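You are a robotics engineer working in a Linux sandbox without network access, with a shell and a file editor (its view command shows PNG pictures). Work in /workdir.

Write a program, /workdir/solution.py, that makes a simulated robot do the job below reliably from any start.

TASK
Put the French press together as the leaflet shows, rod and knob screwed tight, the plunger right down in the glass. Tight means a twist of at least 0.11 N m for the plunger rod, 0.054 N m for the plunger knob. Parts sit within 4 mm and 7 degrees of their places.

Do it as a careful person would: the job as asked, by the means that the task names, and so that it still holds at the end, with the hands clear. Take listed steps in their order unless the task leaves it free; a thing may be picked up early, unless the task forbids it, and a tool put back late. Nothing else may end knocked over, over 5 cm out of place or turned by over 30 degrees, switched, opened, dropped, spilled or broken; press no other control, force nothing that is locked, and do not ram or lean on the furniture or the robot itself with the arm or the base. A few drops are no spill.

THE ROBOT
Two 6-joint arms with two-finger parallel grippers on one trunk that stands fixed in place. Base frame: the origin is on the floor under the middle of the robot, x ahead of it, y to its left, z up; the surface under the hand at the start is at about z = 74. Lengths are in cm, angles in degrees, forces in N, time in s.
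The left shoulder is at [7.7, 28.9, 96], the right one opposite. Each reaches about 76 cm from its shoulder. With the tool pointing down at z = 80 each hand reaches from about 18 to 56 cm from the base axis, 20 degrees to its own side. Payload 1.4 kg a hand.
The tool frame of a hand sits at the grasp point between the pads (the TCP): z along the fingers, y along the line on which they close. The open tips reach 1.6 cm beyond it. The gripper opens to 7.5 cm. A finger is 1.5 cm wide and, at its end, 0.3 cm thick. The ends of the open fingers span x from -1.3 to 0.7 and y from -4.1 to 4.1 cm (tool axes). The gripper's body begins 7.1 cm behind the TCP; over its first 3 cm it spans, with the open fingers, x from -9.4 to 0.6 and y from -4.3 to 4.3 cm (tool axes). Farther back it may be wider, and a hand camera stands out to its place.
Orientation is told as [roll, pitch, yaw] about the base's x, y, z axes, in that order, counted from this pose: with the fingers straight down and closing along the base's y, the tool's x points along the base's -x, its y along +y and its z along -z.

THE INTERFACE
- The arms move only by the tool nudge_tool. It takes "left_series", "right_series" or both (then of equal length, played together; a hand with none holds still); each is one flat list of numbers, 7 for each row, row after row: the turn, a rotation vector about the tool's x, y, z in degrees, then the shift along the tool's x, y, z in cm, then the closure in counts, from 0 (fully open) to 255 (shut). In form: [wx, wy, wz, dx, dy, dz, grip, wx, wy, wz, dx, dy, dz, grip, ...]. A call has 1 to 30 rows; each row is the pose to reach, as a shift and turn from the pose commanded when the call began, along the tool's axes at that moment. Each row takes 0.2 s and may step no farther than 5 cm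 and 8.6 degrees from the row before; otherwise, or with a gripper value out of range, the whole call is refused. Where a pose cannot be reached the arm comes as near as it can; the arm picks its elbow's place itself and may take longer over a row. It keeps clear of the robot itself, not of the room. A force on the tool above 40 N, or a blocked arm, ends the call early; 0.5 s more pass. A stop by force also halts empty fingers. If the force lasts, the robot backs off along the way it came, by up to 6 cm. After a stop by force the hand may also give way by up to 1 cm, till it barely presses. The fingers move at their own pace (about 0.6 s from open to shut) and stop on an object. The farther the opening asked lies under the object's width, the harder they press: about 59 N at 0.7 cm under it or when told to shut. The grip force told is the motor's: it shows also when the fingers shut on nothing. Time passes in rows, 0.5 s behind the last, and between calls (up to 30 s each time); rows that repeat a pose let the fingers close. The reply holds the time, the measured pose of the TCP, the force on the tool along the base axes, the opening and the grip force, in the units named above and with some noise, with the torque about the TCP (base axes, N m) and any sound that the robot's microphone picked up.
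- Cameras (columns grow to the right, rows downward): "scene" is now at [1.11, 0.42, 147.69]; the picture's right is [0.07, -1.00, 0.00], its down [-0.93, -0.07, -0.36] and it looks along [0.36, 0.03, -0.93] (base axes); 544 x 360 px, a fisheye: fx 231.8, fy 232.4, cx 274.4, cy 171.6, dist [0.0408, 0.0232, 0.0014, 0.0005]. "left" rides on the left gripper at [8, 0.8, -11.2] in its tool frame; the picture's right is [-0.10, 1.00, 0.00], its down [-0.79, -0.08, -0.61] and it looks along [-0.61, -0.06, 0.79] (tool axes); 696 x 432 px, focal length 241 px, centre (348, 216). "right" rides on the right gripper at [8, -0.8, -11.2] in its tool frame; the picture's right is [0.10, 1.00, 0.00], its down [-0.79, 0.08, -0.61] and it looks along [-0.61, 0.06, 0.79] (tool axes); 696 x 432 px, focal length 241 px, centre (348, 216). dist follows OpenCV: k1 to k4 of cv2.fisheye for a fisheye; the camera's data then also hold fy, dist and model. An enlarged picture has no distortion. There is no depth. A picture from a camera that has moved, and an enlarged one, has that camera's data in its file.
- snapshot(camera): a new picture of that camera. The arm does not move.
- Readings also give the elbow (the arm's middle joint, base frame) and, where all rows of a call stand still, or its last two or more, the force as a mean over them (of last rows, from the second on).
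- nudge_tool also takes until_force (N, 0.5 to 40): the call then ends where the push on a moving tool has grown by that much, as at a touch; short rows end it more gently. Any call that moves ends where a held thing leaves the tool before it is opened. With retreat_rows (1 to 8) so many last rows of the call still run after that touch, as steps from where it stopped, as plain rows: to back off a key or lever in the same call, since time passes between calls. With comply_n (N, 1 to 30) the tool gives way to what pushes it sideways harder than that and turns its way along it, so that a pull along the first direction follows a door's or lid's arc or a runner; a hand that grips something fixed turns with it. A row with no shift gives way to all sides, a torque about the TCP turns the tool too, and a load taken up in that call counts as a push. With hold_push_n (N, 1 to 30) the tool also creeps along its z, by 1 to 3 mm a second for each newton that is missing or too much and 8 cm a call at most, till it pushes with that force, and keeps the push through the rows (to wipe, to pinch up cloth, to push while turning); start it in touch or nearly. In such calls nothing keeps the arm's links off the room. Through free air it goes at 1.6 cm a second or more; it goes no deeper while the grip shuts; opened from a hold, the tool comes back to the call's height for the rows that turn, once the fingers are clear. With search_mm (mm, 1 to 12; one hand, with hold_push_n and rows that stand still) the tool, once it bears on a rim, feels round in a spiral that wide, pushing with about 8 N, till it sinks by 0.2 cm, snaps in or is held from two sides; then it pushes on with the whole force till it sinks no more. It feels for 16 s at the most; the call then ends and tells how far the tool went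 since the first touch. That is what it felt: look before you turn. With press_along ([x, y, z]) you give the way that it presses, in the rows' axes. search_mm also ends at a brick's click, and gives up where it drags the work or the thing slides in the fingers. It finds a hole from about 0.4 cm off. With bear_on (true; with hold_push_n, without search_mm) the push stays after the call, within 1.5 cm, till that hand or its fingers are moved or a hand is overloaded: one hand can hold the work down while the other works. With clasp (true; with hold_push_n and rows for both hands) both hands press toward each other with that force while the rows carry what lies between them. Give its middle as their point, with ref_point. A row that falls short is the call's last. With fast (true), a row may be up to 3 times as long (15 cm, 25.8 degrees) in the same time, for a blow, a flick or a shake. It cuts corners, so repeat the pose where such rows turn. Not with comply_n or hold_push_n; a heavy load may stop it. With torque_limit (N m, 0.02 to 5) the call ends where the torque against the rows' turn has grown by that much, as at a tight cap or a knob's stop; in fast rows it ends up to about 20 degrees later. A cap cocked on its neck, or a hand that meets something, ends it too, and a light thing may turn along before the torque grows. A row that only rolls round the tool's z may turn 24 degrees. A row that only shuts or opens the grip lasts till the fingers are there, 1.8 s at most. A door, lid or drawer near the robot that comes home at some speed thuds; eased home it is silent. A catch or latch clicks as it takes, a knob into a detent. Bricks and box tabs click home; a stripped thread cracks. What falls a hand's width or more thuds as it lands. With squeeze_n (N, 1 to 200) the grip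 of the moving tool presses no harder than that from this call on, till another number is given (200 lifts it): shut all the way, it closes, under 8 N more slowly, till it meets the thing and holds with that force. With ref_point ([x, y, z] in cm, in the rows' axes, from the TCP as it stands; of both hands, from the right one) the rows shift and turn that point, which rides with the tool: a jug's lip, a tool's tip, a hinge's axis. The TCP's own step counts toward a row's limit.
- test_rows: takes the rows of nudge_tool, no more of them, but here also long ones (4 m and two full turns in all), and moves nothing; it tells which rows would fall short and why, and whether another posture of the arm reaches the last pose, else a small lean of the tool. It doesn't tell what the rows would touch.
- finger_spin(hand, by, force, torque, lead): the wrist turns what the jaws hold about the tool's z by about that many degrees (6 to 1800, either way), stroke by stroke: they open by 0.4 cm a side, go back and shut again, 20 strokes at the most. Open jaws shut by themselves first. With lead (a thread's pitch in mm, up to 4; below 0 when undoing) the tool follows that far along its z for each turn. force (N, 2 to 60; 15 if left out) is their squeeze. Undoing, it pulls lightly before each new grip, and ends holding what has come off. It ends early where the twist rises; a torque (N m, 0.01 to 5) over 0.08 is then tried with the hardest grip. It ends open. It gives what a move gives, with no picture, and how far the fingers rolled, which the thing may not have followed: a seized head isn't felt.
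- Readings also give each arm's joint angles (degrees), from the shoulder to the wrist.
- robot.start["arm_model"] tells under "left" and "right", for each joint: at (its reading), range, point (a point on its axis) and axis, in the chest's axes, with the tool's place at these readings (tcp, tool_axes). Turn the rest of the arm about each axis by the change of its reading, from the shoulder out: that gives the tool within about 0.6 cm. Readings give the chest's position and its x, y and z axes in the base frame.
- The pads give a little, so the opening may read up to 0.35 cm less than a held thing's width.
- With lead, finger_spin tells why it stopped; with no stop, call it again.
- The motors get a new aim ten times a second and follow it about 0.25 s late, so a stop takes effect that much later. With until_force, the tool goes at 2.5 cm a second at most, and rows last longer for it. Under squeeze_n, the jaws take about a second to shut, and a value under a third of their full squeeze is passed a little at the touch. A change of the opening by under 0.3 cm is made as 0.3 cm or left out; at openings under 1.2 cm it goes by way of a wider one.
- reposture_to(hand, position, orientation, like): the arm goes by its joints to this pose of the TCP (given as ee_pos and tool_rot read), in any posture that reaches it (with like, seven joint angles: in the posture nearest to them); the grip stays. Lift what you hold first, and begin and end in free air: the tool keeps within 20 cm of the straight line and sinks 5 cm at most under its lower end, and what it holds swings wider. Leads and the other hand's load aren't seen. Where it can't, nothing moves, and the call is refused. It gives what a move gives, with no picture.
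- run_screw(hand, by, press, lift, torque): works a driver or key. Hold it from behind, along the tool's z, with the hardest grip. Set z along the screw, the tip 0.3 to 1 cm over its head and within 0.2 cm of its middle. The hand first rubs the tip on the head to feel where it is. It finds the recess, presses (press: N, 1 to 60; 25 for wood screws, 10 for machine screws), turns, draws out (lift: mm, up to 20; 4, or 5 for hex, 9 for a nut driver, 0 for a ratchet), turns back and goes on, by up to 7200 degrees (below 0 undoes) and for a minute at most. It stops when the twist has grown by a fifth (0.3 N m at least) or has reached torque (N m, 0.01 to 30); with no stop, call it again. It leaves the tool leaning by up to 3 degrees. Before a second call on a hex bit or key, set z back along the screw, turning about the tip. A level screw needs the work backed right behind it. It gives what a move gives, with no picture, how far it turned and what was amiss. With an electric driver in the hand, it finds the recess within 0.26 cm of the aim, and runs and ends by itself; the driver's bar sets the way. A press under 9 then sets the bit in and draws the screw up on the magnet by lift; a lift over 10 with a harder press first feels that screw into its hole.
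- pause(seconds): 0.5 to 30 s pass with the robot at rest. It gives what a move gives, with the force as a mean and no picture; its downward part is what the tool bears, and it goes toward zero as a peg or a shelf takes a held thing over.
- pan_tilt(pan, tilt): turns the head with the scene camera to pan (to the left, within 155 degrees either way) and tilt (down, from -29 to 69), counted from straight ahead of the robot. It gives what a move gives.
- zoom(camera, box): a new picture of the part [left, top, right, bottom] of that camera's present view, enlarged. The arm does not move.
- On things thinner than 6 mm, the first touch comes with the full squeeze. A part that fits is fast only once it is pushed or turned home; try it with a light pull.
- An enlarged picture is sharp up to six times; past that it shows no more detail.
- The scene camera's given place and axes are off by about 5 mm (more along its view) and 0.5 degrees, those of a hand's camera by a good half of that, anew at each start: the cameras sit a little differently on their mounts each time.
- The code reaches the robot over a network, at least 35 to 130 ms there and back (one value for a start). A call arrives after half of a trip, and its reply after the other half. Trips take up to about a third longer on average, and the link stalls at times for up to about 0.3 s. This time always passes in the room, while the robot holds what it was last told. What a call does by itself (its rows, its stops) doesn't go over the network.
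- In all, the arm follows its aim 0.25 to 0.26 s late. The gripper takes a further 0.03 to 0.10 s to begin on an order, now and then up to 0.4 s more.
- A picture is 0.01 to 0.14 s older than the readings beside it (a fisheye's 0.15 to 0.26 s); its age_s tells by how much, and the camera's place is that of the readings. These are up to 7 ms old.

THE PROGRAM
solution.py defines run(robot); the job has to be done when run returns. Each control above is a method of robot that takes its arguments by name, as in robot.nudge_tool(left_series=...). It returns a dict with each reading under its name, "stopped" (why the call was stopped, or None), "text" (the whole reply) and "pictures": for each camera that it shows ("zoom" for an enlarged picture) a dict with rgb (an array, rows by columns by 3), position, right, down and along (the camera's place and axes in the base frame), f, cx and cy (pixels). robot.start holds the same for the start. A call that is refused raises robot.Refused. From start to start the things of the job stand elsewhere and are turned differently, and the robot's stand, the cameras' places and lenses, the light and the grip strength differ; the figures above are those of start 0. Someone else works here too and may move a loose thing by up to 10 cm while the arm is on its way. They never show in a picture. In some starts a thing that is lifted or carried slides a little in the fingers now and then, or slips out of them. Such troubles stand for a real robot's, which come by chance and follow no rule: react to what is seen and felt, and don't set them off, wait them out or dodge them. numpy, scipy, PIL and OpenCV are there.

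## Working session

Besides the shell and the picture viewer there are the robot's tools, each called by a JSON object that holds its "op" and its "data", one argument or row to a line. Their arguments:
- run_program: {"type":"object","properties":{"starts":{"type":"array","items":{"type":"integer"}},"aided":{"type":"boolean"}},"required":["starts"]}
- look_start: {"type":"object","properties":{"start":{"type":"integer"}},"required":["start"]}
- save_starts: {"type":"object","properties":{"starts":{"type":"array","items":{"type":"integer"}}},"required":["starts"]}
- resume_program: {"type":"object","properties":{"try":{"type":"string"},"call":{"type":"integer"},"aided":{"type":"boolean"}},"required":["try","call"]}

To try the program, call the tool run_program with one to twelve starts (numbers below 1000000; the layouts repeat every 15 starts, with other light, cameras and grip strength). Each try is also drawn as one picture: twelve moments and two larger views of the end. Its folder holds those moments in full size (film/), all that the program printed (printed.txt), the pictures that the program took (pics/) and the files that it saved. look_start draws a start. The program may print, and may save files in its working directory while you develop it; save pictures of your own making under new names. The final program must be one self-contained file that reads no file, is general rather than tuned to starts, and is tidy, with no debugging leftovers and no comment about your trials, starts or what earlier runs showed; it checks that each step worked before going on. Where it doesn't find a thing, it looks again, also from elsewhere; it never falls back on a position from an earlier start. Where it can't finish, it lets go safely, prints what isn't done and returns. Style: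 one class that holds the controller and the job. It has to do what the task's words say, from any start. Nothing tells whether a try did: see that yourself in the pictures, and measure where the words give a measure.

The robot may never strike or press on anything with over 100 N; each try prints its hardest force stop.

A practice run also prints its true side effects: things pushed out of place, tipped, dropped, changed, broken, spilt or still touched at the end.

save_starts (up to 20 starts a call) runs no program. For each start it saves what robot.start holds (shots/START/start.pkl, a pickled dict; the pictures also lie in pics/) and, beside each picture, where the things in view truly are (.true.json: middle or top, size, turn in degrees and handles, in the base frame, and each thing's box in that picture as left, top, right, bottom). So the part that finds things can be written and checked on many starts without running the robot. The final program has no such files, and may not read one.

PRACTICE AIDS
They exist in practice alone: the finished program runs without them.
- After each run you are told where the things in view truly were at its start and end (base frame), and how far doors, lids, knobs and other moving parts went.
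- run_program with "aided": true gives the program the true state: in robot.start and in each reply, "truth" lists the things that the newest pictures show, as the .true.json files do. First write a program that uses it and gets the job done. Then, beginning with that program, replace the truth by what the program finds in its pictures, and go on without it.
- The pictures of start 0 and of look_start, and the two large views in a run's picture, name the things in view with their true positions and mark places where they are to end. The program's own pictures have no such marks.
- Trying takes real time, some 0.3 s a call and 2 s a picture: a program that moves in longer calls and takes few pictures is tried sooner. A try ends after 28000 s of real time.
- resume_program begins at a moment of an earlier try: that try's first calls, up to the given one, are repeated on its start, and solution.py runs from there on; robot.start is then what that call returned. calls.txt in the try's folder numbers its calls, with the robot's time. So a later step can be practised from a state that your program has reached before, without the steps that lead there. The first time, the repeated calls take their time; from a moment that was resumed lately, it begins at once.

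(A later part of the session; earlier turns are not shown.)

```bash
cd /workdir; cat src/a_kin.py src/a_pic.py
```

```text
# The arms: link lengths, joint ranges and how far each joint trails its command.
UPPER_ARM, FOREARM, WRIST = 26.4, np.array([24.5, 0, 6.0]), 7.4
WRIST_TO_TCP = np.array([4.4, 0, 16.63])
JOINT_MIN = np.array([-148, -88, 2, -88, 2, -118.])
JOINT_MAX = np.array([173, 118, 175, 88, 178, 118.])
FRICTION_LAG = np.array([.23, .7, .4, .22, .33, .28])
SOFTNESS = np.degrees(1 / np.array([80, 80, 80, 10, 10, 10]))
BACKLASH = np.array([.15, .06, .01, .02, .04, .05])
TOOL_DOWN = np.diag([-1., 1, -1, 1])
OPEN = 7.5

# One finger in the tool frame, y counted from its pad: straight edges and corners of its hull.
FINGER_EDGES = np.array([[(-1.79, 0, 0), (-3.45, 0, -2.6)], [(.7, .23, 1.2), (.8, .45, -.5)],
                         [(.8, .53, -1.2), (.8, 1.65, -3.9)]])
FINGER_HULL = np.array([(-.5, 0, 1.6), (.5, 0, 1.6), (.5, .25, 1.6), (.8, .5, -1), (1.1, 2.5, -5.8),
                        (1.6, 2.6, -7.1), (1.6, 0, -7.1), (-7, 0, -7.1), (-7, 1.5, -7.1)])


class Trouble(Exception):
    """A step did not go as planned."""


def unit(v):
    return v / (np.linalg.norm(v, axis=-1, keepdims=True) + 1e-12)


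def shift(v):
    v = np.asarray(v, float)
    T = np.broadcast_to(np.eye(4), v.shape[:-1] + (4, 4)).copy()
    T[..., :3, 3] = v
    return T


def turn(axis, degrees):
    a = np.radians(degrees)
    T = shift(np.zeros(np.shape(a) + (3,)))
    i, j = (axis + 1) % 3, (axis + 2) % 3
    T[..., i, i] = T[..., j, j] = np.cos(a)
    T[..., j, i], T[..., i, j] = np.sin(a), -np.sin(a)
    return T


def motion(v):
    """The pose for a rotation vector and a shift, six numbers in a row."""
    v = np.asarray(v, float)
    T = shift(v[..., 3:])
    R = Rotation.from_rotvec(v[..., :3].reshape(-1, 3), degrees=True).as_matrix()
    T[..., :3, :3] = R.reshape(v.shape[:-1] + (3, 3))
    return T


def screw(T):
    """The inverse of motion()."""
    w = Rotation.from_matrix(T[..., :3, :3].reshape(-1, 3, 3)).as_rotvec(degrees=True)
    return np.concatenate([w.reshape(T.shape[:-2] + (3,)), T[..., :3, 3]], -1)


def inverse(T):
    return np.linalg.inv(T)


def carry(T, points):
    """Points (n x 3) seen from outside the frame or frames T."""
    return points @ np.swapaxes(T[..., :3, :3], -1, -2) + T[..., None, :3, 3]


def tool_pose(position, heading, lean=0):
    """The fingers point down, leaning ahead along the heading, and close on a level line."""
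    return shift(position) @ turn(2, heading) @ turn(1, -np.asarray(lean)) @ TOOL_DOWN


def shoulder(side):
    return np.array([6, 30 * side, 96.])


def forward(side, q):
    """The tool's pose at the joint angles q, and points along the arm."""
    T = shift(shoulder(side)) @ turn(2, -side * q[..., 0]) @ shift([2, 0, 0])
    joints = [T]
    for axis, angle, link in ((1, q[..., 1], [0, 0, UPPER_ARM]), (1, q[..., 2] - 90, FOREARM),
                              (1, q[..., 3] - 90, [0, 0, -WRIST])):
        joints.append(joints[-1] @ turn(axis, angle) @ shift(link))
    joints.append(joints[-1] @ shift([4.5, 0, 0]))
    tool = joints[3] @ turn(0, side * (q[..., 4] - 90)) @ turn(2, side * q[..., 5]) @ TOOL_DOWN
    return tool @ shift(WRIST_TO_TCP), np.stack([T[..., :3, 3] for T in joints], -2)


def backward(side, T):
    """The joint angles for tool poses; nan where the arm is too short."""
    wrist = T[..., :3, 3] - T[..., :3, :3] @ WRIST_TO_TCP - shoulder(side)
    azimuth = np.degrees(np.arctan2(wrist[..., 1], wrist[..., 0]))
    R = turn(2, -azimuth) @ T @ TOOL_DOWN
    pitch = np.arctan2(R[..., 0, 2], R[..., 2, 2])
    R = turn(1, -np.degrees(pitch)) @ R
    out = np.hypot(wrist[..., 0], wrist[..., 1]) + WRIST * np.sin(pitch) - 2
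    up = wrist[..., 2] + WRIST * np.cos(pitch)
    fore = np.linalg.norm(FOREARM)
    cosine = (out ** 2 + up ** 2 - UPPER_ARM ** 2 - fore ** 2) / (2 * UPPER_ARM * fore)
    bend = np.arccos(np.where(abs(cosine) < .985, cosine, np.nan))
    upper = np.arctan2(out, up) - np.arctan2(fore * np.sin(bend), UPPER_ARM + fore * np.cos(bend))
    elbow = bend - np.arctan2(FOREARM[0], FOREARM[2])
    q = np.stack([-side * np.radians(azimuth), upper, elbow, pitch - upper - elbow,
                  side * np.arctan2(-R[..., 1, 2], R[..., 2, 2]),
                  side * np.arctan2(-R[..., 0, 1], R[..., 0, 0])], -1)
    return np.degrees(q) + [0, 0, 90, 90, 90, 0]


def gravity_torque(side, q):
    """Roughly what each joint bears of the arm's weight, in N m."""
    tool, joints = forward(side, q[..., None, :] + np.vstack([np.zeros(6), .01 * np.eye(6)]))
    energy = joints[..., 2] @ [.6, 1.1, .9, 0, .4] + .9 * (tool @ [-4, 0, -9, 1])[..., 2]
    return .0981 * (energy[..., :1] - energy[..., 1:]) / np.radians(.01)


def strain(side, q):
    """How far the commands must lead the joints for each newton that the tool presses down with."""
    heights = forward(side, q[..., None, :] + np.vstack([np.zeros(6), .01 * np.eye(6)]))[0][..., 2, 3]
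    return SOFTNESS * (heights[..., :1] - heights[..., 1:]) / 100 / np.radians(.01)


def hand_balls(side, opening):
    """Balls (x, y, z, radius) in the tool frame that fill the fingers, gripper and camera."""
    balls = []
    for z, back, front, r in ((1.35, -.2, .15, .25), (.7, -.8, .2, .3), (-.2, -1.5, .2, .4),
                              (-1.4, -2.2, .1, .55), (-2.8, -3, 0, .75), (-4.3, -4.3, -.2, 1),
                              (-6.1, -8.2, -.4, 1.3)):
        for x in np.linspace(back, front, int((front - back) / (1.8 * r)) + 2):
            balls += [(x, s * (opening / 2 + r - .05), z, r) for s in (-1, 1)]
    balls += [(x, y, -8.7, 1.8) for x in np.linspace(-7.9, -.8, 4) for y in np.linspace(-3.4, 3.4, 4)]
    balls += [(-4.4, 0, -12, 3.3), (-4.4, 0, -16, 3.5), (8.6, .85 * side, -12.1, 2.1)]
    return np.array(balls + [(x, .6 * side, -12.2, 1) for x in np.arange(0, 7, 1.5)])


def link_balls(side, q):
    """Centres and radii of balls that fill the arm's links."""
    joints = forward(side, q)[1]
    along = [.3, .55, .8, 1, 1.2, 1.4, 1.6, 1.8, 2, 3, 4]
    blend = np.array([np.interp(along, range(5), row) for row in np.eye(5)]).T
    return blend @ joints, np.array([5, 5, 5, 5, 5.5, 5, 4.5, 4.5, 4.5, 4, 4])


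def body_gap(side, q, opening):
    """How far the hand is, by its joint readings, from where the robot bars it: deck and shoulder."""
    balls = hand_balls(side, opening)
    x, y, z = carry(forward(side, q)[0], balls[:, :3]).transpose(2, 0, 1)
    deck = np.hypot(np.maximum(x - DECK[0], 0), np.maximum(z - DECK[1], 0))
    column = np.hypot(np.maximum(np.hypot(x - 6, y - 30 * side) - 5.5, 0), np.maximum(z - 100, 0))
    return (np.minimum(deck, column) - balls[:, 3]).min(1)


def between(start, end, fractions):
    """Poses on the straight way from one pose to another."""
    k = np.asarray(fractions)[:, None]
    T = start @ motion(k * screw(inverse(start) @ end) * [1, 1, 1, 0, 0, 0])
    T[:, :3, 3] = start[:3, 3] + k * (end[:3, 3] - start[:3, 3])
    return T


def distance(start, end):
    """The length of a move, with 3 degrees counting as 1 cm."""
    move = screw(inverse(start) @ end)
    return np.maximum(np.linalg.norm(move[..., :3], axis=-1) / 3, np.linalg.norm(move[..., 3:], axis=-1))


def lifted(T, height):
    return shift([0, 0, height]) @ T


def swing(source, target):
    """The least turn that takes one direction to another."""
    axis = np.cross(source, target)
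    return motion(np.r_[unit(axis) * np.degrees(np.arctan2(np.linalg.norm(axis), np.dot(source, target))), 0, 0, 0])


def tilt(T):
    return np.degrees(np.arccos(np.clip(T[2, 2], -1, 1)))


def heading_of(T):
    return np.degrees(np.arctan2(-T[..., 0, 1], T[..., 1, 1]))


def project(pic, points):
    """Pixels and depths of points given in the camera's frame."""
    depth = points[..., 2]
    return points[..., :2] / np.maximum(depth, .5)[..., None] * pic.f + pic.centre, depth


def hidden(part, points, eye, margin):
    """Which points the part covers from the eye, all in the part's frame."""
    rising = np.nonzero(np.diff(part.outline[:, 1]) > 1e-6)[0]
    (r0, z0), (r1, z1) = part.outline[rising].T, part.outline[rising + 1].T
    ray = unit(eye - points)
    height, rise = points[:, 2:], np.where(abs(ray[:, 2:]) < 1e-4, 1e-4, ray[:, 2:])
    run = np.linalg.norm(ray[:, :2], axis=1, keepdims=True) + 1e-6
    ends = (z0 - height) / rise, (z1 - height) / rise
    enter, leave = np.maximum(np.minimum(*ends), .04), np.maximum(*ends)
    nearest = -(points[:, :2] * ray[:, :2]).sum(1, keepdims=True) / run ** 2
    miss = np.maximum((points[:, :2] ** 2).sum(1, keepdims=True) - (nearest * run) ** 2, 0)
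    slope = (r1 - r0) / (z1 - z0)
    skew = np.clip(slope * rise / run, -.9999, .9999)
    t = np.clip(nearest + skew * np.sqrt(miss / (1 - skew ** 2)) / run, enter, np.maximum(leave, enter))
    gap = np.sqrt(miss + ((t - nearest) * run) ** 2) - r0 - slope * (height + t * rise - z0)
    return ((leave > enter) & (gap < margin)).any(1)


def contour(part, eye, spacing):
    """Points and tangents on the part's rings and silhouette as seen from the eye."""
    if part.lines is not None:
        k = np.linspace(0, 1, 12)[:, None]
        start, span = part.lines[:, :1], part.lines[:, 1:] - part.lines[:, :1]
        return (start + k * span).reshape(-1, 3), np.repeat(unit(span[:, 0]), len(k), 0)
    facing, distance = np.arctan2(eye[1], eye[0]), np.hypot(eye[0], eye[1]) + 1e-6
    points, tangents = [], []
    for r, z in part.rings:
        n = int(np.clip(2 * np.pi * r / spacing, 12, 70))
        a = facing + (np.arange(n) + .5) * 2 * np.pi / n
        points.append(np.c_[r * np.cos(a), r * np.sin(a), np.full(n, z)])
        tangents.append(np.c_[-np.sin(a), np.cos(a), np.zeros(n)])
    for (r0, z0), (r1, z1) in zip(part.outline, part.outline[1:]):
        if z1 - z0 < .1 or r0 == 0:
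            continue
        cosine = (r0 + (r1 - r0) * (eye[2] - z0) / (z1 - z0)) / distance
        n = int(min((z1 - z0) * distance / np.linalg.norm(eye) / spacing, 40))
        if abs(cosine) < .97 and n > 0:
            for a in facing + np.arccos(cosine) * np.array([-1, 1]):
                low, high = (np.array([r * np.cos(a), r * np.sin(a), z]) for r, z in ((r0, z0), (r1, z1)))
                points.append(low + (np.arange(n)[:, None] + .5) / n * (high - low))
                tangents.append(np.tile(unit(high - low), (n, 1)))
    points, tangents = np.vstack(points), np.vstack(tangents)
    seen = ~hidden(part, points, eye, -.012) | part.clear
    return points[seen], tangents[seen]


def edge_points(pic, part, T, blockers=(), step=5):
    """The visible edge points of a part at the pose T in the camera's frame.

    blockers are (part, pose) pairs that may stand in the way.
    """
    spacing = step * max((T @ [0, 0, part.height / 2, 1])[2], 4) / pic.f
    local, tangents = contour(part, inverse(T)[:3, 3], spacing)
    points = carry(T, local)
    uv, depth = project(pic, points)
    seen = (depth > 2) & (uv > 3).all(1) & (uv < np.array(pic.mask.shape[::-1]) - 4).all(1)
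    if part.lines is None:
        seen[seen] = pic.mask[uv[seen, 1].astype(int), uv[seen, 0].astype(int)] == 0
        for other, pose in blockers:
            if other is not part and not other.clear and seen.any():
                back = inverse(pose)
                seen[seen] = ~hidden(other, carry(back, points[seen]), back[:3, 3], .03)
    plane = np.cross(tangents[seen] @ T[:3, :3].T, points[seen])
    plane /= np.linalg.norm(plane[:, :2], axis=1, keepdims=True) + 1e-9
    return Record(local=local[seen], uv=uv[seen], normal=plane[:, :2], plane=plane, depth=depth[seen])


def edge_peaks(pic, edge, reach):
    """Offsets (pixels) along each point's normal, and how clearly an edge lies at each."""
    blur = .8 if reach <= 4 else 1.2 if reach <= 8 else 2.
    if blur not in pic.cache:
        image = cv2.GaussianBlur(pic.image, (0, 0), blur)
        grain = np.linalg.norm(image[::3, 2::3] - image[::3, :-2:3], axis=2) / 2
        pic.cache[blur] = image, 2.5 * np.percentile(grain[grain > 0], 35) + 1.5 / blur
    image, faint = pic.cache[blur]
    step = max(.5, reach / 12)
    offsets = np.arange(-reach - 2 * step, reach + 2.01 * step, step)
    across = offsets[None, :, None] * edge.normal[:, None]
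    along = edge.normal[:, ::-1] * [1, -1] * 1.2 * blur
    profile = sum(cv2.remap(image, ((edge.uv + k * along)[:, None] + across).astype(np.float32), None,
                            cv2.INTER_CUBIC, borderMode=cv2.BORDER_REPLICATE) for k in range(-2, 3)) / 5
    slope = np.linalg.norm(profile[:, 2:] - profile[:, :-2], axis=2) / (2 * step)
    a, b, c = slope[:, :-2], slope[:, 1:-1], slope[:, 2:]
    place = offsets[2:-2] + step * np.clip(.5 * (a - c) / np.minimum(a - 2 * b + c, -1e-6), -.5, .5)
    clarity = b ** 2 / (b ** 2 + faint ** 2) * (.75 + .25 * b / (b + 4 * faint))
    return place, np.where((b >= a) & (b > c), clarity, 0) ** 2


def edge_match(pic, uv, normal, shrink):
    """How well sets of pixels lie on edges with the given normals, give or take shrink pixels."""
    if ('match', shrink) not in pic.cache:
        image = cv2.GaussianBlur(pic.image, (0, 0), .5 * shrink + .3)[::shrink, ::shrink]
        gx, gy = cv2.Sobel(image, cv2.CV_32F, 1, 0) / 8, cv2.Sobel(image, cv2.CV_32F, 0, 1) / 8
        xx, xy, yy = (gx * gx).sum(2), (gx * gy).sum(2), (gy * gy).sum(2)
        power = xx + yy + 1e-6
        faint = 2.5 * np.sqrt(np.percentile(power, 50)) + 1.5
        ridge, maps = power / cv2.dilate(power, np.ones((3, 3))), []
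        for a in np.arange(8) * np.pi / 8:
            g = (np.cos(a) ** 2 * xx + np.sin(2 * a) * xy + np.sin(a) ** 2 * yy).astype(np.float32)
            response = cv2.dilate((g / power) ** 4 * g / (g + faint ** 2) * ridge, np.ones((3, 3)))
            response -= .6 * cv2.blur(response, (15, 15))
            response[[0, -1]] = response[:, [0, -1]] = 0
            maps.append(response)
        pic.cache['match', shrink] = np.array(maps)
    maps = pic.cache['match', shrink]
    way = np.round(np.arctan2(normal[:, 1], normal[:, 0]) * 8 / np.pi).astype(int) % 8
    u, v = (np.clip(uv[..., i] / shrink + .5, 0, maps.shape[2 - i] - 1).astype(int) for i in (0, 1))
    return maps[way, v, u].mean(-1)


def tint(pic, uv=None):
    """log(R/G), log(B/G) and the log of the brightness over the picture's median, at pixels."""
    if 'tint' not in pic.cache:
        red, green, blue = np.log(cv2.GaussianBlur(pic.rgb.astype(np.float32), (0, 0), 1) + 6).transpose(2, 0, 1)
        light = (red + green + blue) / 3
        pic.cache['tint'] = np.dstack([red - green, blue - green, light - np.median(light[pic.mask == 0])])
    image = pic.cache['tint']
    if uv is None:
        return image
    u, v = (np.clip(uv[..., i] + .5, 0, image.shape[1 - i] - 1).astype(int) for i in (0, 1))
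    return image[v, u]


def circle(radius, height, n=12):
    a = np.arange(n) * 2 * np.pi / n
    return np.c_[radius * np.cos(a), radius * np.sin(a), np.full(n, height)]


def grid(*axes):
    return np.stack(np.meshgrid(*axes, indexing='ij'), -1).reshape(-1, len(axes))


def camera_pose(data):
    T = shift(data['position'])
    T[:3, :3] = Rotation.from_matrix(np.array([data['right'], data['down'], data['along']]).T).as_matrix()
    return T


def fisheye_pixel(data, point):
    x, y, z = carry(inverse(camera_pose(data)), np.array([point], float))[0]
    off = np.hypot(x, y) + 1e-9
    angle = np.arctan2(off, z)
    angle *= 1 + sum(k * angle ** (2 * i + 2) for i, k in enumerate(data['dist']))
    return np.array([data['cx'] + data['f'] * angle * x / off, data['cy'] + data['fy'] * angle * y / off])
```

```bash
cd /workdir; dev/lg.sh 043 12 170 | head -50; cat dev/sum.py; cat dev/ed.py; cat dev/lg.sh
```

```text
STEP 12 call 437 t 1015.8
 pick right plunger knob lean 24 q [20. 31. 120. 5. 89. -2.]
 o112 c442 r f240 cro64 sil77 red78 gol76 spi69 rod82 gua55 lid54 bus78 kno70 gla53 | .2 .22
 o113 c445 r f240 cro61 sil71 red77 gol72 spi68 gua67 lid53 bus75 kno72 gla49 | .1 .06
 width 2.6 54.9
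 o114 c453 r f240 rod70 gua70 lid69 bus81 | .2 .08 load [-.06 -.1 -.02]
 o115 c453 r f240 kno77 | .0 .00 load [.01 -.05 .08]
 settle [.04 . -.25] 4
 o116 c460 l f577 rod77 lid69 bus79 kno81 gla55 | .6 .14 load [.02 .09 -. ]
 o117 c460 s f1352 cro35 sil65 red70 gol68 spi73 rod73 gua77 lid69 bus81 | .3 .12 load [-.01 . .01]
 o118 c460 r f675 rod72 kno71 | .3 .24 load [-.12 .16 .09]
 o119 c466 l f594 rod75 gua75 lid63 bus76 kno76 gla55 | .1 .04 load [. . .02]
 o120 c466 s f1352 cro33 sil71 red67 gol66 spi78 rod80 gua74 lid71 bus80 | .0 .00 load [-. -. .]
 o121 c466 r f679 rod75 kno71 | .1 .07 load [.03 -.04 -.02]
 LOWER [0 0] [.01 -.04 .04]
 STROKE r 15 4 False [-.09 .05 .02] h 2.55
 o122 c475 l f319 cro64 sil73 red61 gol74 spi68 rod73 gua72 lid65 bus73 | .1 .03 load [-.16 1.35 -.73]
 o123 c475 s f1335 cro45 sil77 red74 gol74 spi60 rod31 gua79 lid64 bus73 | .0 .02 load [.03 -.29 .18]
 o124 c475 r f435 spi42 rod48 gua48 lid39 bus66 | .5 .18 load [.18 -.03 .08]
 PULL True [1.84 1.67 1.67]
 STROKE r 90.0 4 False [-.47 .49 -.05] h 2.55
 o125 c484 l f353 cro47 sil69 red73 gol76 spi70 rod83 gua71 lid66 bus74 kno75 gla58 fra77 | .4 .07
 o126 c484 s f1352 cro43 sil82 red69 gol81 spi83 rod74 gua75 lid74 bus79 | .0 .01
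 o127 c485 r f240 spi69 rod58 gua68 lid72 bus76 kno75 gla56 fra79 | .4 .15
 err gua[-.14 -.46 -.11] lid[-.14 -.46 .16] bus[-.14 -.36 .03] kno[-.13 -.46 .13] [('bus', [82.0, 82.9]), ('kno', [93.0, 96.0])] rel [206.0, 44.0]
STEP 13 call 486 t 1108.2
import sys,glob,re
# sum.py RUN : compact summary of each start of a run
for d in sorted(glob.glob(f'/workdir/runs/{sys.argv[1]}*'),key=lambda d:int(d.split('start')[1])):
    L=open(d+'/log.txt').read();out=[];notes=[]
    for blk in L.split('STEP ')[1:]:
        i=blk.split()[0];t=''
        for m in re.finditer(r'pick (\w)\w+ .*? lean (\d+)',blk): t+=m[1]+m[2]
        n=blk.count('LOWER');t+='x%d'%n if n>1 else ''
        n=blk.count('STROKE');t+='s%d'%n if n>2 else ''
        if t: out.append(f'{i}:{t}')
        for l in blk.splitlines():
            if l.startswith('>>') or re.match(r'  c\d',l) or 'Error' in l or l.startswith('  settle') and max(abs(float(x)) for x in re.findall(r'-?\d*\.\d*',l))>.35: notes.append(f'   {i} '+re.sub(' +',' ',l.replace('Trying again: ',''))[:110])
    e=[int(float(x)) for x in re.findall(r'rel \[([\d.]*)',L)];print(d.split('/')[-1],' '.join(out),'rod',[(e[7]-x+180)%360-180 for x in e[8:9]+e[13:14]],'t',re.findall(r'STEP.* t (.*)',L)[-1]);print('\n'.join(notes[:int(sys.argv[2]) if len(sys.argv)>2 else 12]))
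def sub(p,*pairs):
    p='/workdir/'+p;s=open(p).read()
    for a,b in pairs:
        if s.count(a)!=1: print('FAILED',p,s.count(a),a[:70]);continue
        s=s.replace(a,b)
    open(p,'w').write(s)
def cut(p,a,b,new):
    p='/workdir/'+p;s=open(p).read();i=s.index(a);j=s.index(b,i) if b else len(s);open(p,'w').write(s[:i]+new+s[j:])
#!/bin/bash
# lg.sh run from-step
sed -n "/STEP ${2:-0} /,\$p" /workdir/runs/$1*/log.txt | grep -v '^    ' | sed 's/  */ /g; s/\[ /[/g; s/\([ \[-]\)0\./\1./g' | cut -c1-${3:-150}
```

```bash
cd /workdir; python3 dev/sum.py 042; sed -n '/STEP 15/,$p' runs/042_start1/log.txt | cut -c1-170 | head -120
```

```text
042_start1 1:r32 2:l0x3 3:l0 4:l0 5:l0 6:l16 7:s10 9:r24x3 10:l16l16 11:r16x7 12:r24 13:s16 15:l56x25 16:l66 rod [20, 31] t 2443.3
   10  c396 stopped in row 6 (left hand): the held thing left the tool; the commanded pose is now the measured one
   10 >> the left arm was stopped (stopped in row 6 (left hand): the held thing left the tool; the commanded pose is
   15  settle [-0.11 0.02 0.44] 5
   15  settle [-0.06 -0.07 0.44] 4
   15 >> the cross plate does not go onto the glass beaker.
   15 >> the cross plate sticks in the glass beaker.
   15 >> the cross plate sticks in the glass beaker.
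042_start2 1:l0 2:l24 3:l24 4:l0 5:l0 6:l48x5s6 7:s12 9:r16 10:r48 11:r16x3 12:r16 13:s17 15:r64x2 16:r72 rod [18, 32] t 1970.3
   7 >> the plunger rod is not where it was.
   7 >> the plunger rod is not where it was.
   7 >> the plunger rod is not where it was.
   8  settle [-0.09 0.15 -0.36] 1
042_start3 1:r24 2:l0 3:l0 4:l0 5:l0 6:l40 7:s16 9:r8 10:r8 11:r0 12:l16 13:s12 15:r48x2 16:r72 rod [21, 26] t 1707.9
   7 >> there is no clear way for the right hand.
   13 >> there is no clear way for the right hand.
042_start4 1:l48 2:l0 3:l0 4:l0 5:l0 6:l24 7:s10 9:r24x2 10:r24 11:l8 12:r24x60s60 rod [17] t 1015.7
   3  settle [ 0.16 -0. 0.36] 1
   12 >> the plunger knob does not catch on the plunger rod.
   12 >> the plunger knob does not catch on the plunger rod.
   12 >> the plunger knob does not catch on the plunger rod.
   12 >> the plunger knob does not catch on the plunger rod.
   12 >> the plunger knob does not catch on the plunger rod.
STEP 15 call 707 t 1618.7
 pick left plunger knob lean 56 q [ 43.  -3. 132.  -5.  89.  -1.]
  o169 c710 l f240 rod82 lid68 bus87 kno63 gla63 fra79 | 0.9 0.47
  o170 c713 l f240 rod85 bus86 kno63 gla72 fra81 | 0.1 0.08
  width 2.56 55.7
  o171 c719 l f240  | 0.0 0.00 held [-0.  0. -0.  0. -0.]
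  o172 c719 l f240 rod87 kno68 | 0.0 0.00 held [ 0.53  1.42 -0.77  0.16  0.01]
  settle [-0.11  0.02  0.44] 5
  o173 c726 l f497 rod90 kno67 | 0.0 0.00 held [-0.12  0.03 -0.11 -0.03 -0.01]
  o174 c726 s f1335 cro85 sil85 red84 gol82 spi77 rod79 gua81 lid52 bus74 gla55 fra76 | 0.0 0.01 held [-0.09  0.45 -0.11 -0.02 -0.01]
  o175 c732 l f487 rod90 kno69 | 0.0 0.02 held [ 0.03 -0.08 -0.01  0.02 -0.  ]
  o176 c732 s f1335 cro84 sil85 red84 gol82 spi77 rod84 gua79 lid58 bus83 gla58 fra77 | 0.0 0.00 held [-0.03  0.17 -0.06 -0.01 -0.  ]
  LOWER [0.2 0. ] [ 1.67 -1.13  1.02]
  settle [-0.17  0.05  0.35] 4
  o177 c740 l f484 rod89 kno69 | 0.0 0.01 held [ 0.03 -0.65  0.21  0.01  0.01]
  o178 c740 s f1335 cro81 sil85 red85 gol84 spi78 rod84 gua78 lid57 bus84 gla63 fra75 | 0.0 0.00 held [-0.01  0.36 -0.12 -0.   -0.  ]
  o179 c746 l f487 rod87 kno70 | 0.0 0.01 held [ 0.05 -0.12  0.03  0.02 -0.  ]
  o180 c746 s f1335 cro82 sil85 red86 gol85 spi76 rod84 gua78 lid57 bus85 gla63 fra77 | 0.0 0.00 held [-0.01 -0.12  0.04 -0.    0.  ]
  o181 c752 l f490 rod87 kno70 | 0.0 0.01 held [ 0.05 -0.2   0.07  0.01 -0.01]
  o182 c752 s f1335 cro84 sil85 red84 gol84 spi77 rod81 gua78 lid57 bus86 gla64 fra76 | 0.0 0.00 held [-0.01  0.02 -0.01 -0.   -0.  ]
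  LOWER [0.2 0. ] [ 1.67 -1.13  1.16]
  LOWER [0.4 0. ] [ 1.14 -0.38  1.2 ]
  LOWER [0. 0.] [ 1.55 -0.56  1.21]
  o183 c764 l f492 rod90 kno68 | 0.0 0.01 held [ 0.11  0.4  -0.16  0.04  0.02]
  o184 c764 s f1335 cro79 sil84 red84 gol84 spi78 rod86 gua78 lid56 bus85 gla62 fra76 | 0.0 0.00 held [ 0.05  1.35 -0.46  0.02 -0.01]
  o185 c770 l f466 rod89 kno71 | 0.0 0.01 held [ 0.04 -0.16  0.06  0.01 -0.  ]
  o186 c770 s f1335 cro83 sil85 red85 gol85 spi78 rod82 gua79 lid58 bus86 gla63 fra74 | 0.0 0.00 held [-0.02 -0.33  0.11 -0.01  0.  ]
  o187 c776 l f471 rod89 kno73 | 0.0 0.00 held [ 0.02 -0.12  0.04  0.01 -0.  ]
  o188 c776 s f1337 cro83 sil83 red86 gol84 spi78 rod83 gua79 lid57 bus86 gla62 fra73 | 0.0 0.00 held [-0.03 -0.15  0.05 -0.01  0.  ]
  o189 c782 l f475 rod89 kno72 | 0.0 0.01 held [ 0.01 -0.18  0.06  0.   -0.  ]
  o190 c782 s f1335 cro81 sil83 red85 gol85 spi76 rod85 gua78 lid56 bus85 gla62 fra76 | 0.0 0.00 held [ 0.01 -0.25  0.09  0.    0.  ]
  LOWER [0.2 0.2] [ 1.42 -0.8   1.23]
  LOWER [ 0.2 -0.2] [ 1.53 -1.06  1.25]
  LOWER [0.58 0.  ] [ 1.38 -0.72  1.29]
  LOWER [-0.18  0.  ] [ 2.2  -1.39  1.2 ]
  settle [-0.06 -0.07  0.44] 4
  o191 c796 l f482 rod89 kno72 | 0.0 0.01 held [-0.01 -0.3   0.1   0.    0.02]
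  o192 c796 s f1335 cro81 sil84 red85 gol83 spi78 rod83 gua79 lid56 bus85 gla63 fra76 | 0.0 0.00 held [ 0.04  0.72 -0.25  0.01 -0.01]
  settle [ 0.05  0.05 -0.23] 4
  o193 c802 l f475 rod89 kno73 | 0.0 0.01 held [ 0.02 -0.18  0.06  0.   -0.01]
  o194 c802 s f1335 cro83 sil85 red85 gol85 spi78 rod82 gua80 lid57 bus86 gla63 fra74 | 0.0 0.00 held [-0.03 -0.22  0.07 -0.01  0.  ]
  LOWER [0.42 0.28] [ 1.28 -0.75  1.17]
  LOWER [-0.02  0.28] [ 1.95 -1.13  1.16]
  LOWER [-0.02 -0.28] [ 1.66 -1.43  1.14]
  LOWER [ 0.42 -0.28] [ 1.39 -1.33  1.18]
>> Trying again: the cross plate does not go onto the glass beaker.
 RECOVER call 810
  o195 c820 s f748 gla68 fra74 | 0.0 0.00 held [-0. -0.  0. -0. -0.]
 found [('gla', array([49.,  3.])), ('fra', array([61., 16.]))] missing []
  o196 c823 l f240  | 0.0 0.00 held [ 0.  0. -0.  0.  0.]
  o197 c823 l f240 rod88 kno75 | 0.0 0.00 held [ 0.27 -1.19  0.43  0.09  0.01]
  o198 c830 l f500 rod88 kno69 | 0.0 0.01 held [-0.15 -0.12  0.01 -0.05  0.  ]
  o199 c830 s f1335 cro81 sil84 red85 gol84 spi78 rod80 gua81 lid56 bus86 gla61 fra74 | 0.0 0.00 held [ 0.02  0.72 -0.23  0.01 -0.01]
  settle [ 0.1  -0.01 -0.24] 4
  o200 c836 l f491 rod88 kno68 | 0.0 0.01 held [-0.01 -0.16  0.05 -0.   -0.  ]
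  o201 c836 s f1337 cro82 sil82 red85 gol83 spi77 rod84 gua81 lid55 bus86 gla60 fra75 | 0.0 0.01 held [-0.01 -0.09  0.03 -0.    0.  ]
  LOWER [0.2 0. ] [ 1.55 -1.38  1.26]
  o202 c844 l f494 rod90 kno70 | 0.0 0.01 held [-0.04 -0.49  0.16 -0.01  0.01]
  o203 c844 s f1335 cro82 sil84 red84 gol83 spi77 rod83 gua81 lid56 bus86 gla64 fra74 | 0.0 0.00 held [ 0.02  0.31 -0.11  0.01 -0.  ]
  settle [-0.05  0.08 -0.22] 4
  o204 c850 l f497 rod85 kno68 | 0.0 0.01 held [ 0.03 -0.16  0.05  0.01  0.  ]
  o205 c850 s f1337 cro84 sil83 red85 gol84 spi78 rod79 gua80 lid59 bus86 gla63 fra74 | 0.0 0.01 held [-0.03 -0.2   0.07 -0.01  0.  ]
  settle [-0.19  0.06 -0.23] 4
  o206 c856 l f501 rod88 kno68 | 0.0 0.01 held [-0.03 -0.18  0.06 -0.01 -0.  ]
  o207 c856 s f1337 cro83 sil84 red85 gol83 spi78 rod79 gua80 lid56 bus85 gla61 fra74 | 0.0 0.00 held [ 0.   -0.05  0.02  0.    0.  ]
  settle [-0.03 -0.02 -0.23] 4
  o208 c862 l f504 rod88 kno72 | 0.0 0.00 held [ 0.01 -0.1   0.03  0.   -0.  ]
  o209 c862 s f1337 cro82 sil84 red85 gol84 spi78 rod82 gua82 lid58 bus86 gla67 fra74 | 0.0 0.00 held [-0.01 -0.18  0.07 -0.    0.  ]
  LOWER [0.2 0. ] [ 2.03 -1.    1.38]
  LOWER [0.4 0. ] [ 1.5  -0.82  1.35]
  LOWER [0. 0.] [-0.14 -0.31 -0.87]
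  SINK 7.7 of 9.0 [-1.2  0.5  1.1]
  SINK 0.0 of 1.3 [-0.6  0.3  0.7]
  SINK 0.0 of 1.3 [-1.6  0.5  0. ]
>> Trying again: the cross plate sticks in the glass beaker.
 RECOVER call 882
  o210 c892 s f748 gla08 fra75 | 0.0 0.00 held [-0.  0. -0. -0. -0.]
 found [('gla', array([45.,  7.])), ('fra', array([61., 16.]))] missing []
  o211 c895 l f240  | 0.0 0.00 held [ 0. -0. -0.  0. -0.]
  o212 c895 l f240 rod83 kno71 | 0.0 0.00 held [ 0.21 -0.28  0.11  0.07  0.02]
  o213 c902 l f513 rod88 kno72 | 0.0 0.01 held [-0.09  0.01 -0.05 -0.03  0.01]
  o214 c902 s f1330 cro81 sil83 red84 gol82 spi75 rod79 gua78 lid59 bus86 gla56 fra74 | 0.0 0.00 held [ 0.07  1.34 -0.43  0.02 -0.01]
  o215 c908 l f494 rod89 kno70 | 0.0 0.01 held [ 0.   -0.17  0.06  0.   -0.  ]
  o216 c908 s f1330 cro83 sil85 red85 gol83 spi76 rod83 gua82 lid60 bus86 gla56 fra75 | 0.0 0.00 held [-0.01 -0.13  0.04 -0.    0.  ]
  settle [-0.04  0.   -0.26] 4
  o217 c914 l f497 rod89 kno70 | 0.0 0.01 held [-0.05 -0.13  0.04 -0.01  0.  ]
  o218 c914 s f1330 cro84 sil85 red87 gol84 spi75 rod83 gua77 lid60 bus86 gla56 fra75 | 0.0 0.00 held [-0.01 -0.18  0.06 -0.    0.  ]
  o219 c920 l f501 rod89 kno71 | 0.0 0.00 held [ 0.03 -0.18  0.06  0.01  0.  ]
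  o220 c920 s f1330 cro83 sil84 red85 gol84 spi76 rod82 gua80 lid61 bus86 gla56 fra75 | 0.0 0.00 held [ 0.01 -0.2   0.07  0.    0.  ]
  LOWER [0.2 0. ] [ 1.88 -0.72  1.35]
  o221 c928 l f506 rod90 kno71 | 0.0 0.01 held [ 0.   -0.41  0.13  0.    0.01]
  o222 c928 s f1330 cro80 sil84 red87 gol83 spi75 rod82 gua79 lid59 bus85 gla57 fra74 | 0.0 0.00 held [ 0.03  0.69 -0.23  0.01 -0.01]
  settle [-0.16  0.04 -0.27] 4
  o223 c934 l f503 rod89 kno72 | 0.0 0.00 held [ 0.   -0.16  0.05  0.    0.  ]
  o224 c934 s f1334 cro80 sil84 red85 gol84 spi76 rod83 gua79 lid63 bus86 gla57 fra74 | 0.0 0.00 held [ 0.   -0.17  0.06 -0.    0.  ]
  settle [-0.11  0.04 -0.24] 4
  o225 c940 l f506 rod89 kno71 | 0.0 0.00 held [ 0.04 -0.24  0.08  0.01 -0.01]
  o226 c940 s f1330 cro83 sil85 red86 gol85 spi76 rod82 gua78 lid61 bus86 gla57 fra75 | 0.0 0.00 held [ 0.   -0.1   0.04  0.    0.  ]
  settle [-0.03  0.08 -0.25] 4
  o227 c946 l f512 rod88 kno72 | 0.0 0.00 held [-0.   -0.19  0.06  0.    0.  ]
  o228 c946 s f1330 cro83 sil85 red85 gol84 spi76 rod82 gua79 lid64 bus86 gla57 fra75 | 0.0 0.00 held [ 0.01 -0.16  0.06  0.    0.  ]
  LOWER [0.2 0. ] [ 1.69 -0.94  1.3 ]
  LOWER [0.4 0. ] [ 1.93 -0.44  1.3 ]
  LOWER [0. 0.] [ 2.53 -0.53  1.25]
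  settle [-0.03 -0.08  0.22] 4
  o229 c958 l f517 rod90 kno70 | 0.0 0.01 held [ 0.11 -0.11  0.02  0.04  0.01]
  o230 c958 s f1330 cro79 sil84 red86 gol84 spi75 rod76 gua73 lid60 bus84 gla57 fra74 | 0.0 0.00 held [ 0.02  0.78 -0.27  0.01 -0.01]
  settle [-0.06  0.07 -0.25] 4
  o231 c964 l f507 rod89 kno72 | 0.0 0.00 held [ 0.03 -0.18  0.06  0.01 -0.  ]
  o232 c964 s f1334 cro83 sil84 red85 gol83 spi77 rod82 gua77 lid63 bus85 gla57 fra74 | 0.0 0.00 held [-0.   -0.11  0.04 -0.    0.  ]
  settle [-0.1   0.08 -0.27] 4
  o233 c970 l f512 rod88 kno73 | 0.0 0.00 held [ 0.06 -0.21  0.07  0.02  0.  ]
  o234 c970 s f1334 cro82 sil85 red86 gol84 spi76 rod81 gua77 lid61 bus85 gla57 fra73 | 0.0 0.00 held [ 0.01 -0.05  0.02  0.   -0.  ]
  o235 c976 l f513 rod88 kno70 | 0.0 0.00 held [ 0.04 -0.18  0.06  0.01  0.  ]
  o236 c976 s f1334 cro83 sil85 red84 gol84 spi77 rod82 gua75 lid61 bus86 gla58 fra75 | 0.0 0.00 held [-0.   -0.12  0.05 -0.    0.  ]
  LOWER [0.2 0.2] [ 1.51 -0.92  1.21]
  LOWER [ 0.2 -0.2] [ 1.13 -0.85  1.26]
  LOWER [0.58 0.  ] [-0.29 -0.06 -0.74]
  SINK 7.8 of 9.1 [ 0.3 -0.1  1.8]
  SINK 0.0 of 1.3 [-0.8  0.7  0.2]
```

```bash
cd /workdir; grep -n -E "^c39[0-9] " runs/042_start1/send.txt | cut -c1-260; sed -n '/STEP 10 /,/STEP 11 /p' runs/042_start1/log.txt | cut -c1-200 | head -14; grep -l "left the tool" runs/*/log.txt runs/*/calls.txt 2>/dev/null; ls runs | wc -l; ls runs | sed 's/.*_//' | sort | uniq -c
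```

```text
285:c390 l n5 dq [-0.09  1.32  1.03 -2.08 -0.4  -0.4 ] lag [-0.19  0.57  0.89 -0.93 -0.24 -0.39] F [-0.8  0.6  0.1] z 77.64 w 4.00
286:c391 l n10 dq [ 0.08 -0.19  1.12 -1.39  0.11 -0.1 ] lag [ 0.11 -0.03 -0.56  0.29  0.05  0.04] F [-0.9 -1.  -1.9] z 77.28 w 4.00
287:c392 l n10 dq [ 0.11  0.1  -0.92  0.68 -0.    0.1 ] lag [ 0.09 -0.14 -0.21  0.35  0.08  0.03] F [-1.4  2.   0.6] z 77.59 w 4.00
288:c393 l n10 dq [ 0.13 -0.08 -0.49  0.8   0.09 -0.1 ] lag [-0.03 -0.13  0.39 -0.36  0.02  0.16] F [ 1.1 -0.4 -0.2] z 77.86 w 4.00
289:c394 l n10 dq [-0.05  0.05  0.77 -1.01  0.01  0.3 ] lag [-0.05 -0.21  0.13  0.08 -0.01 -0.05] F [ 0.  -1.2  0.1] z 77.49 w 4.00
290:c395 l n2 dq [-0.08 -0.   -0.01  0.09 -0.01  0.  ] lag [ 0.03 -0.21  0.14 -0.01 -0.   -0.05] F [-0.2  1.1 -0.4] z 77.50 w 2.16
291:c396 l n6 dq [-0.3  -2.27 -2.87  5.02  0.1  -0.3 ] lag [-0.14 -0.78 -0.43  0.24 -0.11 -0.05] F [-1.3  1.5 -1.1] z 80.64 w 0.00 stopped in row 6 (left hand): the held thing left the tool; the commanded pose is now the measured one
292:c397 l n2 dq [ 0.07 -0.01  0.09  0.   -0.09  0.1 ] lag None F [ 0.  -0.1  0. ] z 80.60 w 0.00
293:c398 l n2 dq [-0.03  0.   -0.   -0.    0.01 -0.  ] lag None F [0.  0.5 0.5] z 80.61 w 1.80
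STEP 10 call 380 t 865.0
 pick left copper lid lean 16 q [49. 63. 54. 48. 95. 18.]
  o98 c386 l f240 gua88 lid72 bus75 kno70 gla61 | 0.3 0.20
  o99 c389 l f240 gua85 lid71 kno77 gla57 | 0.1 0.03
  c396 stopped in row 6 (left hand): the held thing left the tool; the commanded pose is now the measured one
>> Trying again: the left arm was stopped (stopped in row 6 (left hand): the held thing left the tool; the commanded pose is now the measured one).
 RECOVER call 396
  o100 c408 s f748 cro59 sil74 red72 gol74 spi75 rod79 gua82 bus88 kno59 gla66 fra74 | 0.1 0.02
 found [('cro', array([36.,  1.])), ('lid', array([41., -9.])), ('bus', array([ 53., -22.])), ('kno', array([ 43., -20.])), ('gla', array([49.,  3.])), ('fra', array([61., 16.]))] missing []
 pick left copper lid lean 16 q [48. 63. 56. 47. 95. 18.]
  o101 c412 l f240 gua89 lid72 kno79 gla61 | 0.1 0.05
  o102 c415 l f240 gua66 lid73 kno81 gla58 | 0.1 0.04
  width 2.14 26.5
  o103 c425 l f240 cro75 sil65 red63 gol66 spi75 rod86 gua74 gla68 fra78 | 0.3 0.09 held [ 0.  0.  0.  0. -0.]
runs/015_start0/log.txt
runs/042_start1/log.txt
59
     37 start0
      5 start1
      1 start15
      3 start2
      4 start3
      6 start4
      1 start5
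      1 start6
      1 start7
```

```bash
cd /workdir; ls runs/042_start1 | grep -v -E "^[ov][0-9]+" ; sed -n 390,400p runs/042_start1/calls.txt | cut -c1-250; cat dev/plan.py; du -sh runs; df -h /workdir | tail -1
```

```text
calls.txt
film
film.png
log.txt
pics
printed.txt
s00.pkl
s01.pkl
s02.pkl
s03.pkl
s04.pkl
s05.pkl
s06.pkl
s07.pkl
s08.pkl
s09.pkl
s10.pkl
s11.pkl
s12.pkl
s13.pkl
s14.pkl
s15.pkl
s16.pkl
s17.pkl
send.txt
solution.py
390 893.6 s nudge_tool
391 896.2 s nudge_tool
392 898.7 s nudge_tool
393 901.3 s nudge_tool
394 903.9 s nudge_tool
395 905.6 s nudge_tool
396 907.7 s nudge_tool
397 908.7 s nudge_tool
398 909.9 s nudge_tool
399 910.6 s reposture_to
400 911.8 s nudge_tool
# offline dry run of the plan from a state after prepare
exec(open('/workdir/dev/h.py').read())
def fresh(f):
    J=load(f);F=FrenchPress(Fake())
    for n,p in F.parts.items():
        for k,v in vars(p).items():
            if (k in PARTS[n] and k!='foot') or not hasattr(J.parts[n],k): setattr(J.parts[n],k,v)
    for a,b in zip(F.arms,J.arms):
        for k,v in vars(a).items(): vars(b).setdefault(k,v)
    J.room.posts=list(J.room.posts)
    return J
class Dry(FrenchPress):
    def pick(s,arm,part,hold,force):
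        tool=shift(s.place(part))@hold;root=s.root(part);hd=np.degrees(np.arctan2(-tool[0,1],tool[1,1]));arm.q=s.aim(arm,lifted(tool,0))
        s.out.append('%s:%s%.0f'%(part.name.split()[-1][:3] if 'mesh' not in part.name and 'plate' not in part.name else part.name[:3],arm.name[0],np.degrees(np.arccos(-tool[2,2]))))
        s.hang(root,arm,inverse(s.pose(arm))@shift(s.place(root))@turn(2,hd),np.zeros(6));arm.held,arm.gripped=root,part
        if root is s.frame: s.handle-=hd
    def put_down(s,arm,p):
        s.out.append('->(%d,%d)'%tuple(p[:2]));s.stand(arm.held,p,.1);arm.held=None;parked(s)
    def choose_grip(s,*a):
        g=super().choose_grip(*a);s.g=g;return g
def dry(J):
    J.__class__=Dry;J.out=[];parked(J)
    def put(part,base,h,leans,site,grip=None):
        arm=J.take(grip or part,leans,site);J.out[-1]+='/%.0f'%J.g.merit
        if part in (J.rod,J.knob): J.out[-1]+='[%d]'%len(J.stroke_range(arm,part,inverse(J.pose(part))@J.pose(arm),site))
        J.mount(part,base,h);arm.held=None;parked(J)
    def st(p,l): g=J.choose_stroke(p,l);J.out.append('turn:%s'%(g.arm.name[0]+'%.0f'%g.sweep if g.merit>-np.inf else 'NONE'))
    try:
        J.set_out_cross()
        for p,h in((J.silver,.8),(J.red,1.2),(J.gold,1.6),(J.spiral,2)): put(p,J.cross,h,LEANS,J.site(J.cross,h+.45))
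        put(J.rod,J.cross,2.55,LEANS[2:],J.site(J.cross,3.6));st(J.rod,LEANS[:4]);st(J.socket(),[55])
        for p,h in((J.guard,1.25),(J.lid,2.7),(J.bush,5.4)): put(p,J.rod,h,LEANS,J.site(J.rod,max(h+.45,16.7-p.grip[0]-6.8)))
        put(J.knob,J.rod,15.85,LEANS[2:],J.site(J.rod,16.7));st(J.knob,LEANS[:4])
        J.set_out_glass()
        put(J.cross,J.glass,.4,TOP_LEANS,J.site(J.glass,.4,8),J.knob)
        put(J.glass,J.frame,.4,SIDE_LEANS,J.site(J.frame,.4,8))
    except Trouble as e: J.out.append('FAIL '+str(e))
    return ' '.join(J.out)
if __name__=='__main__':
    for f in sys.argv[1:]:
        t=time.time();print(f.split('/')[-2 if 'runs' in f else -1],dry(fresh(f)),'%.0fs'%(time.time()-t))
5.2G	runs
/dev/vda        252G  6.7G   75G   9% /
```

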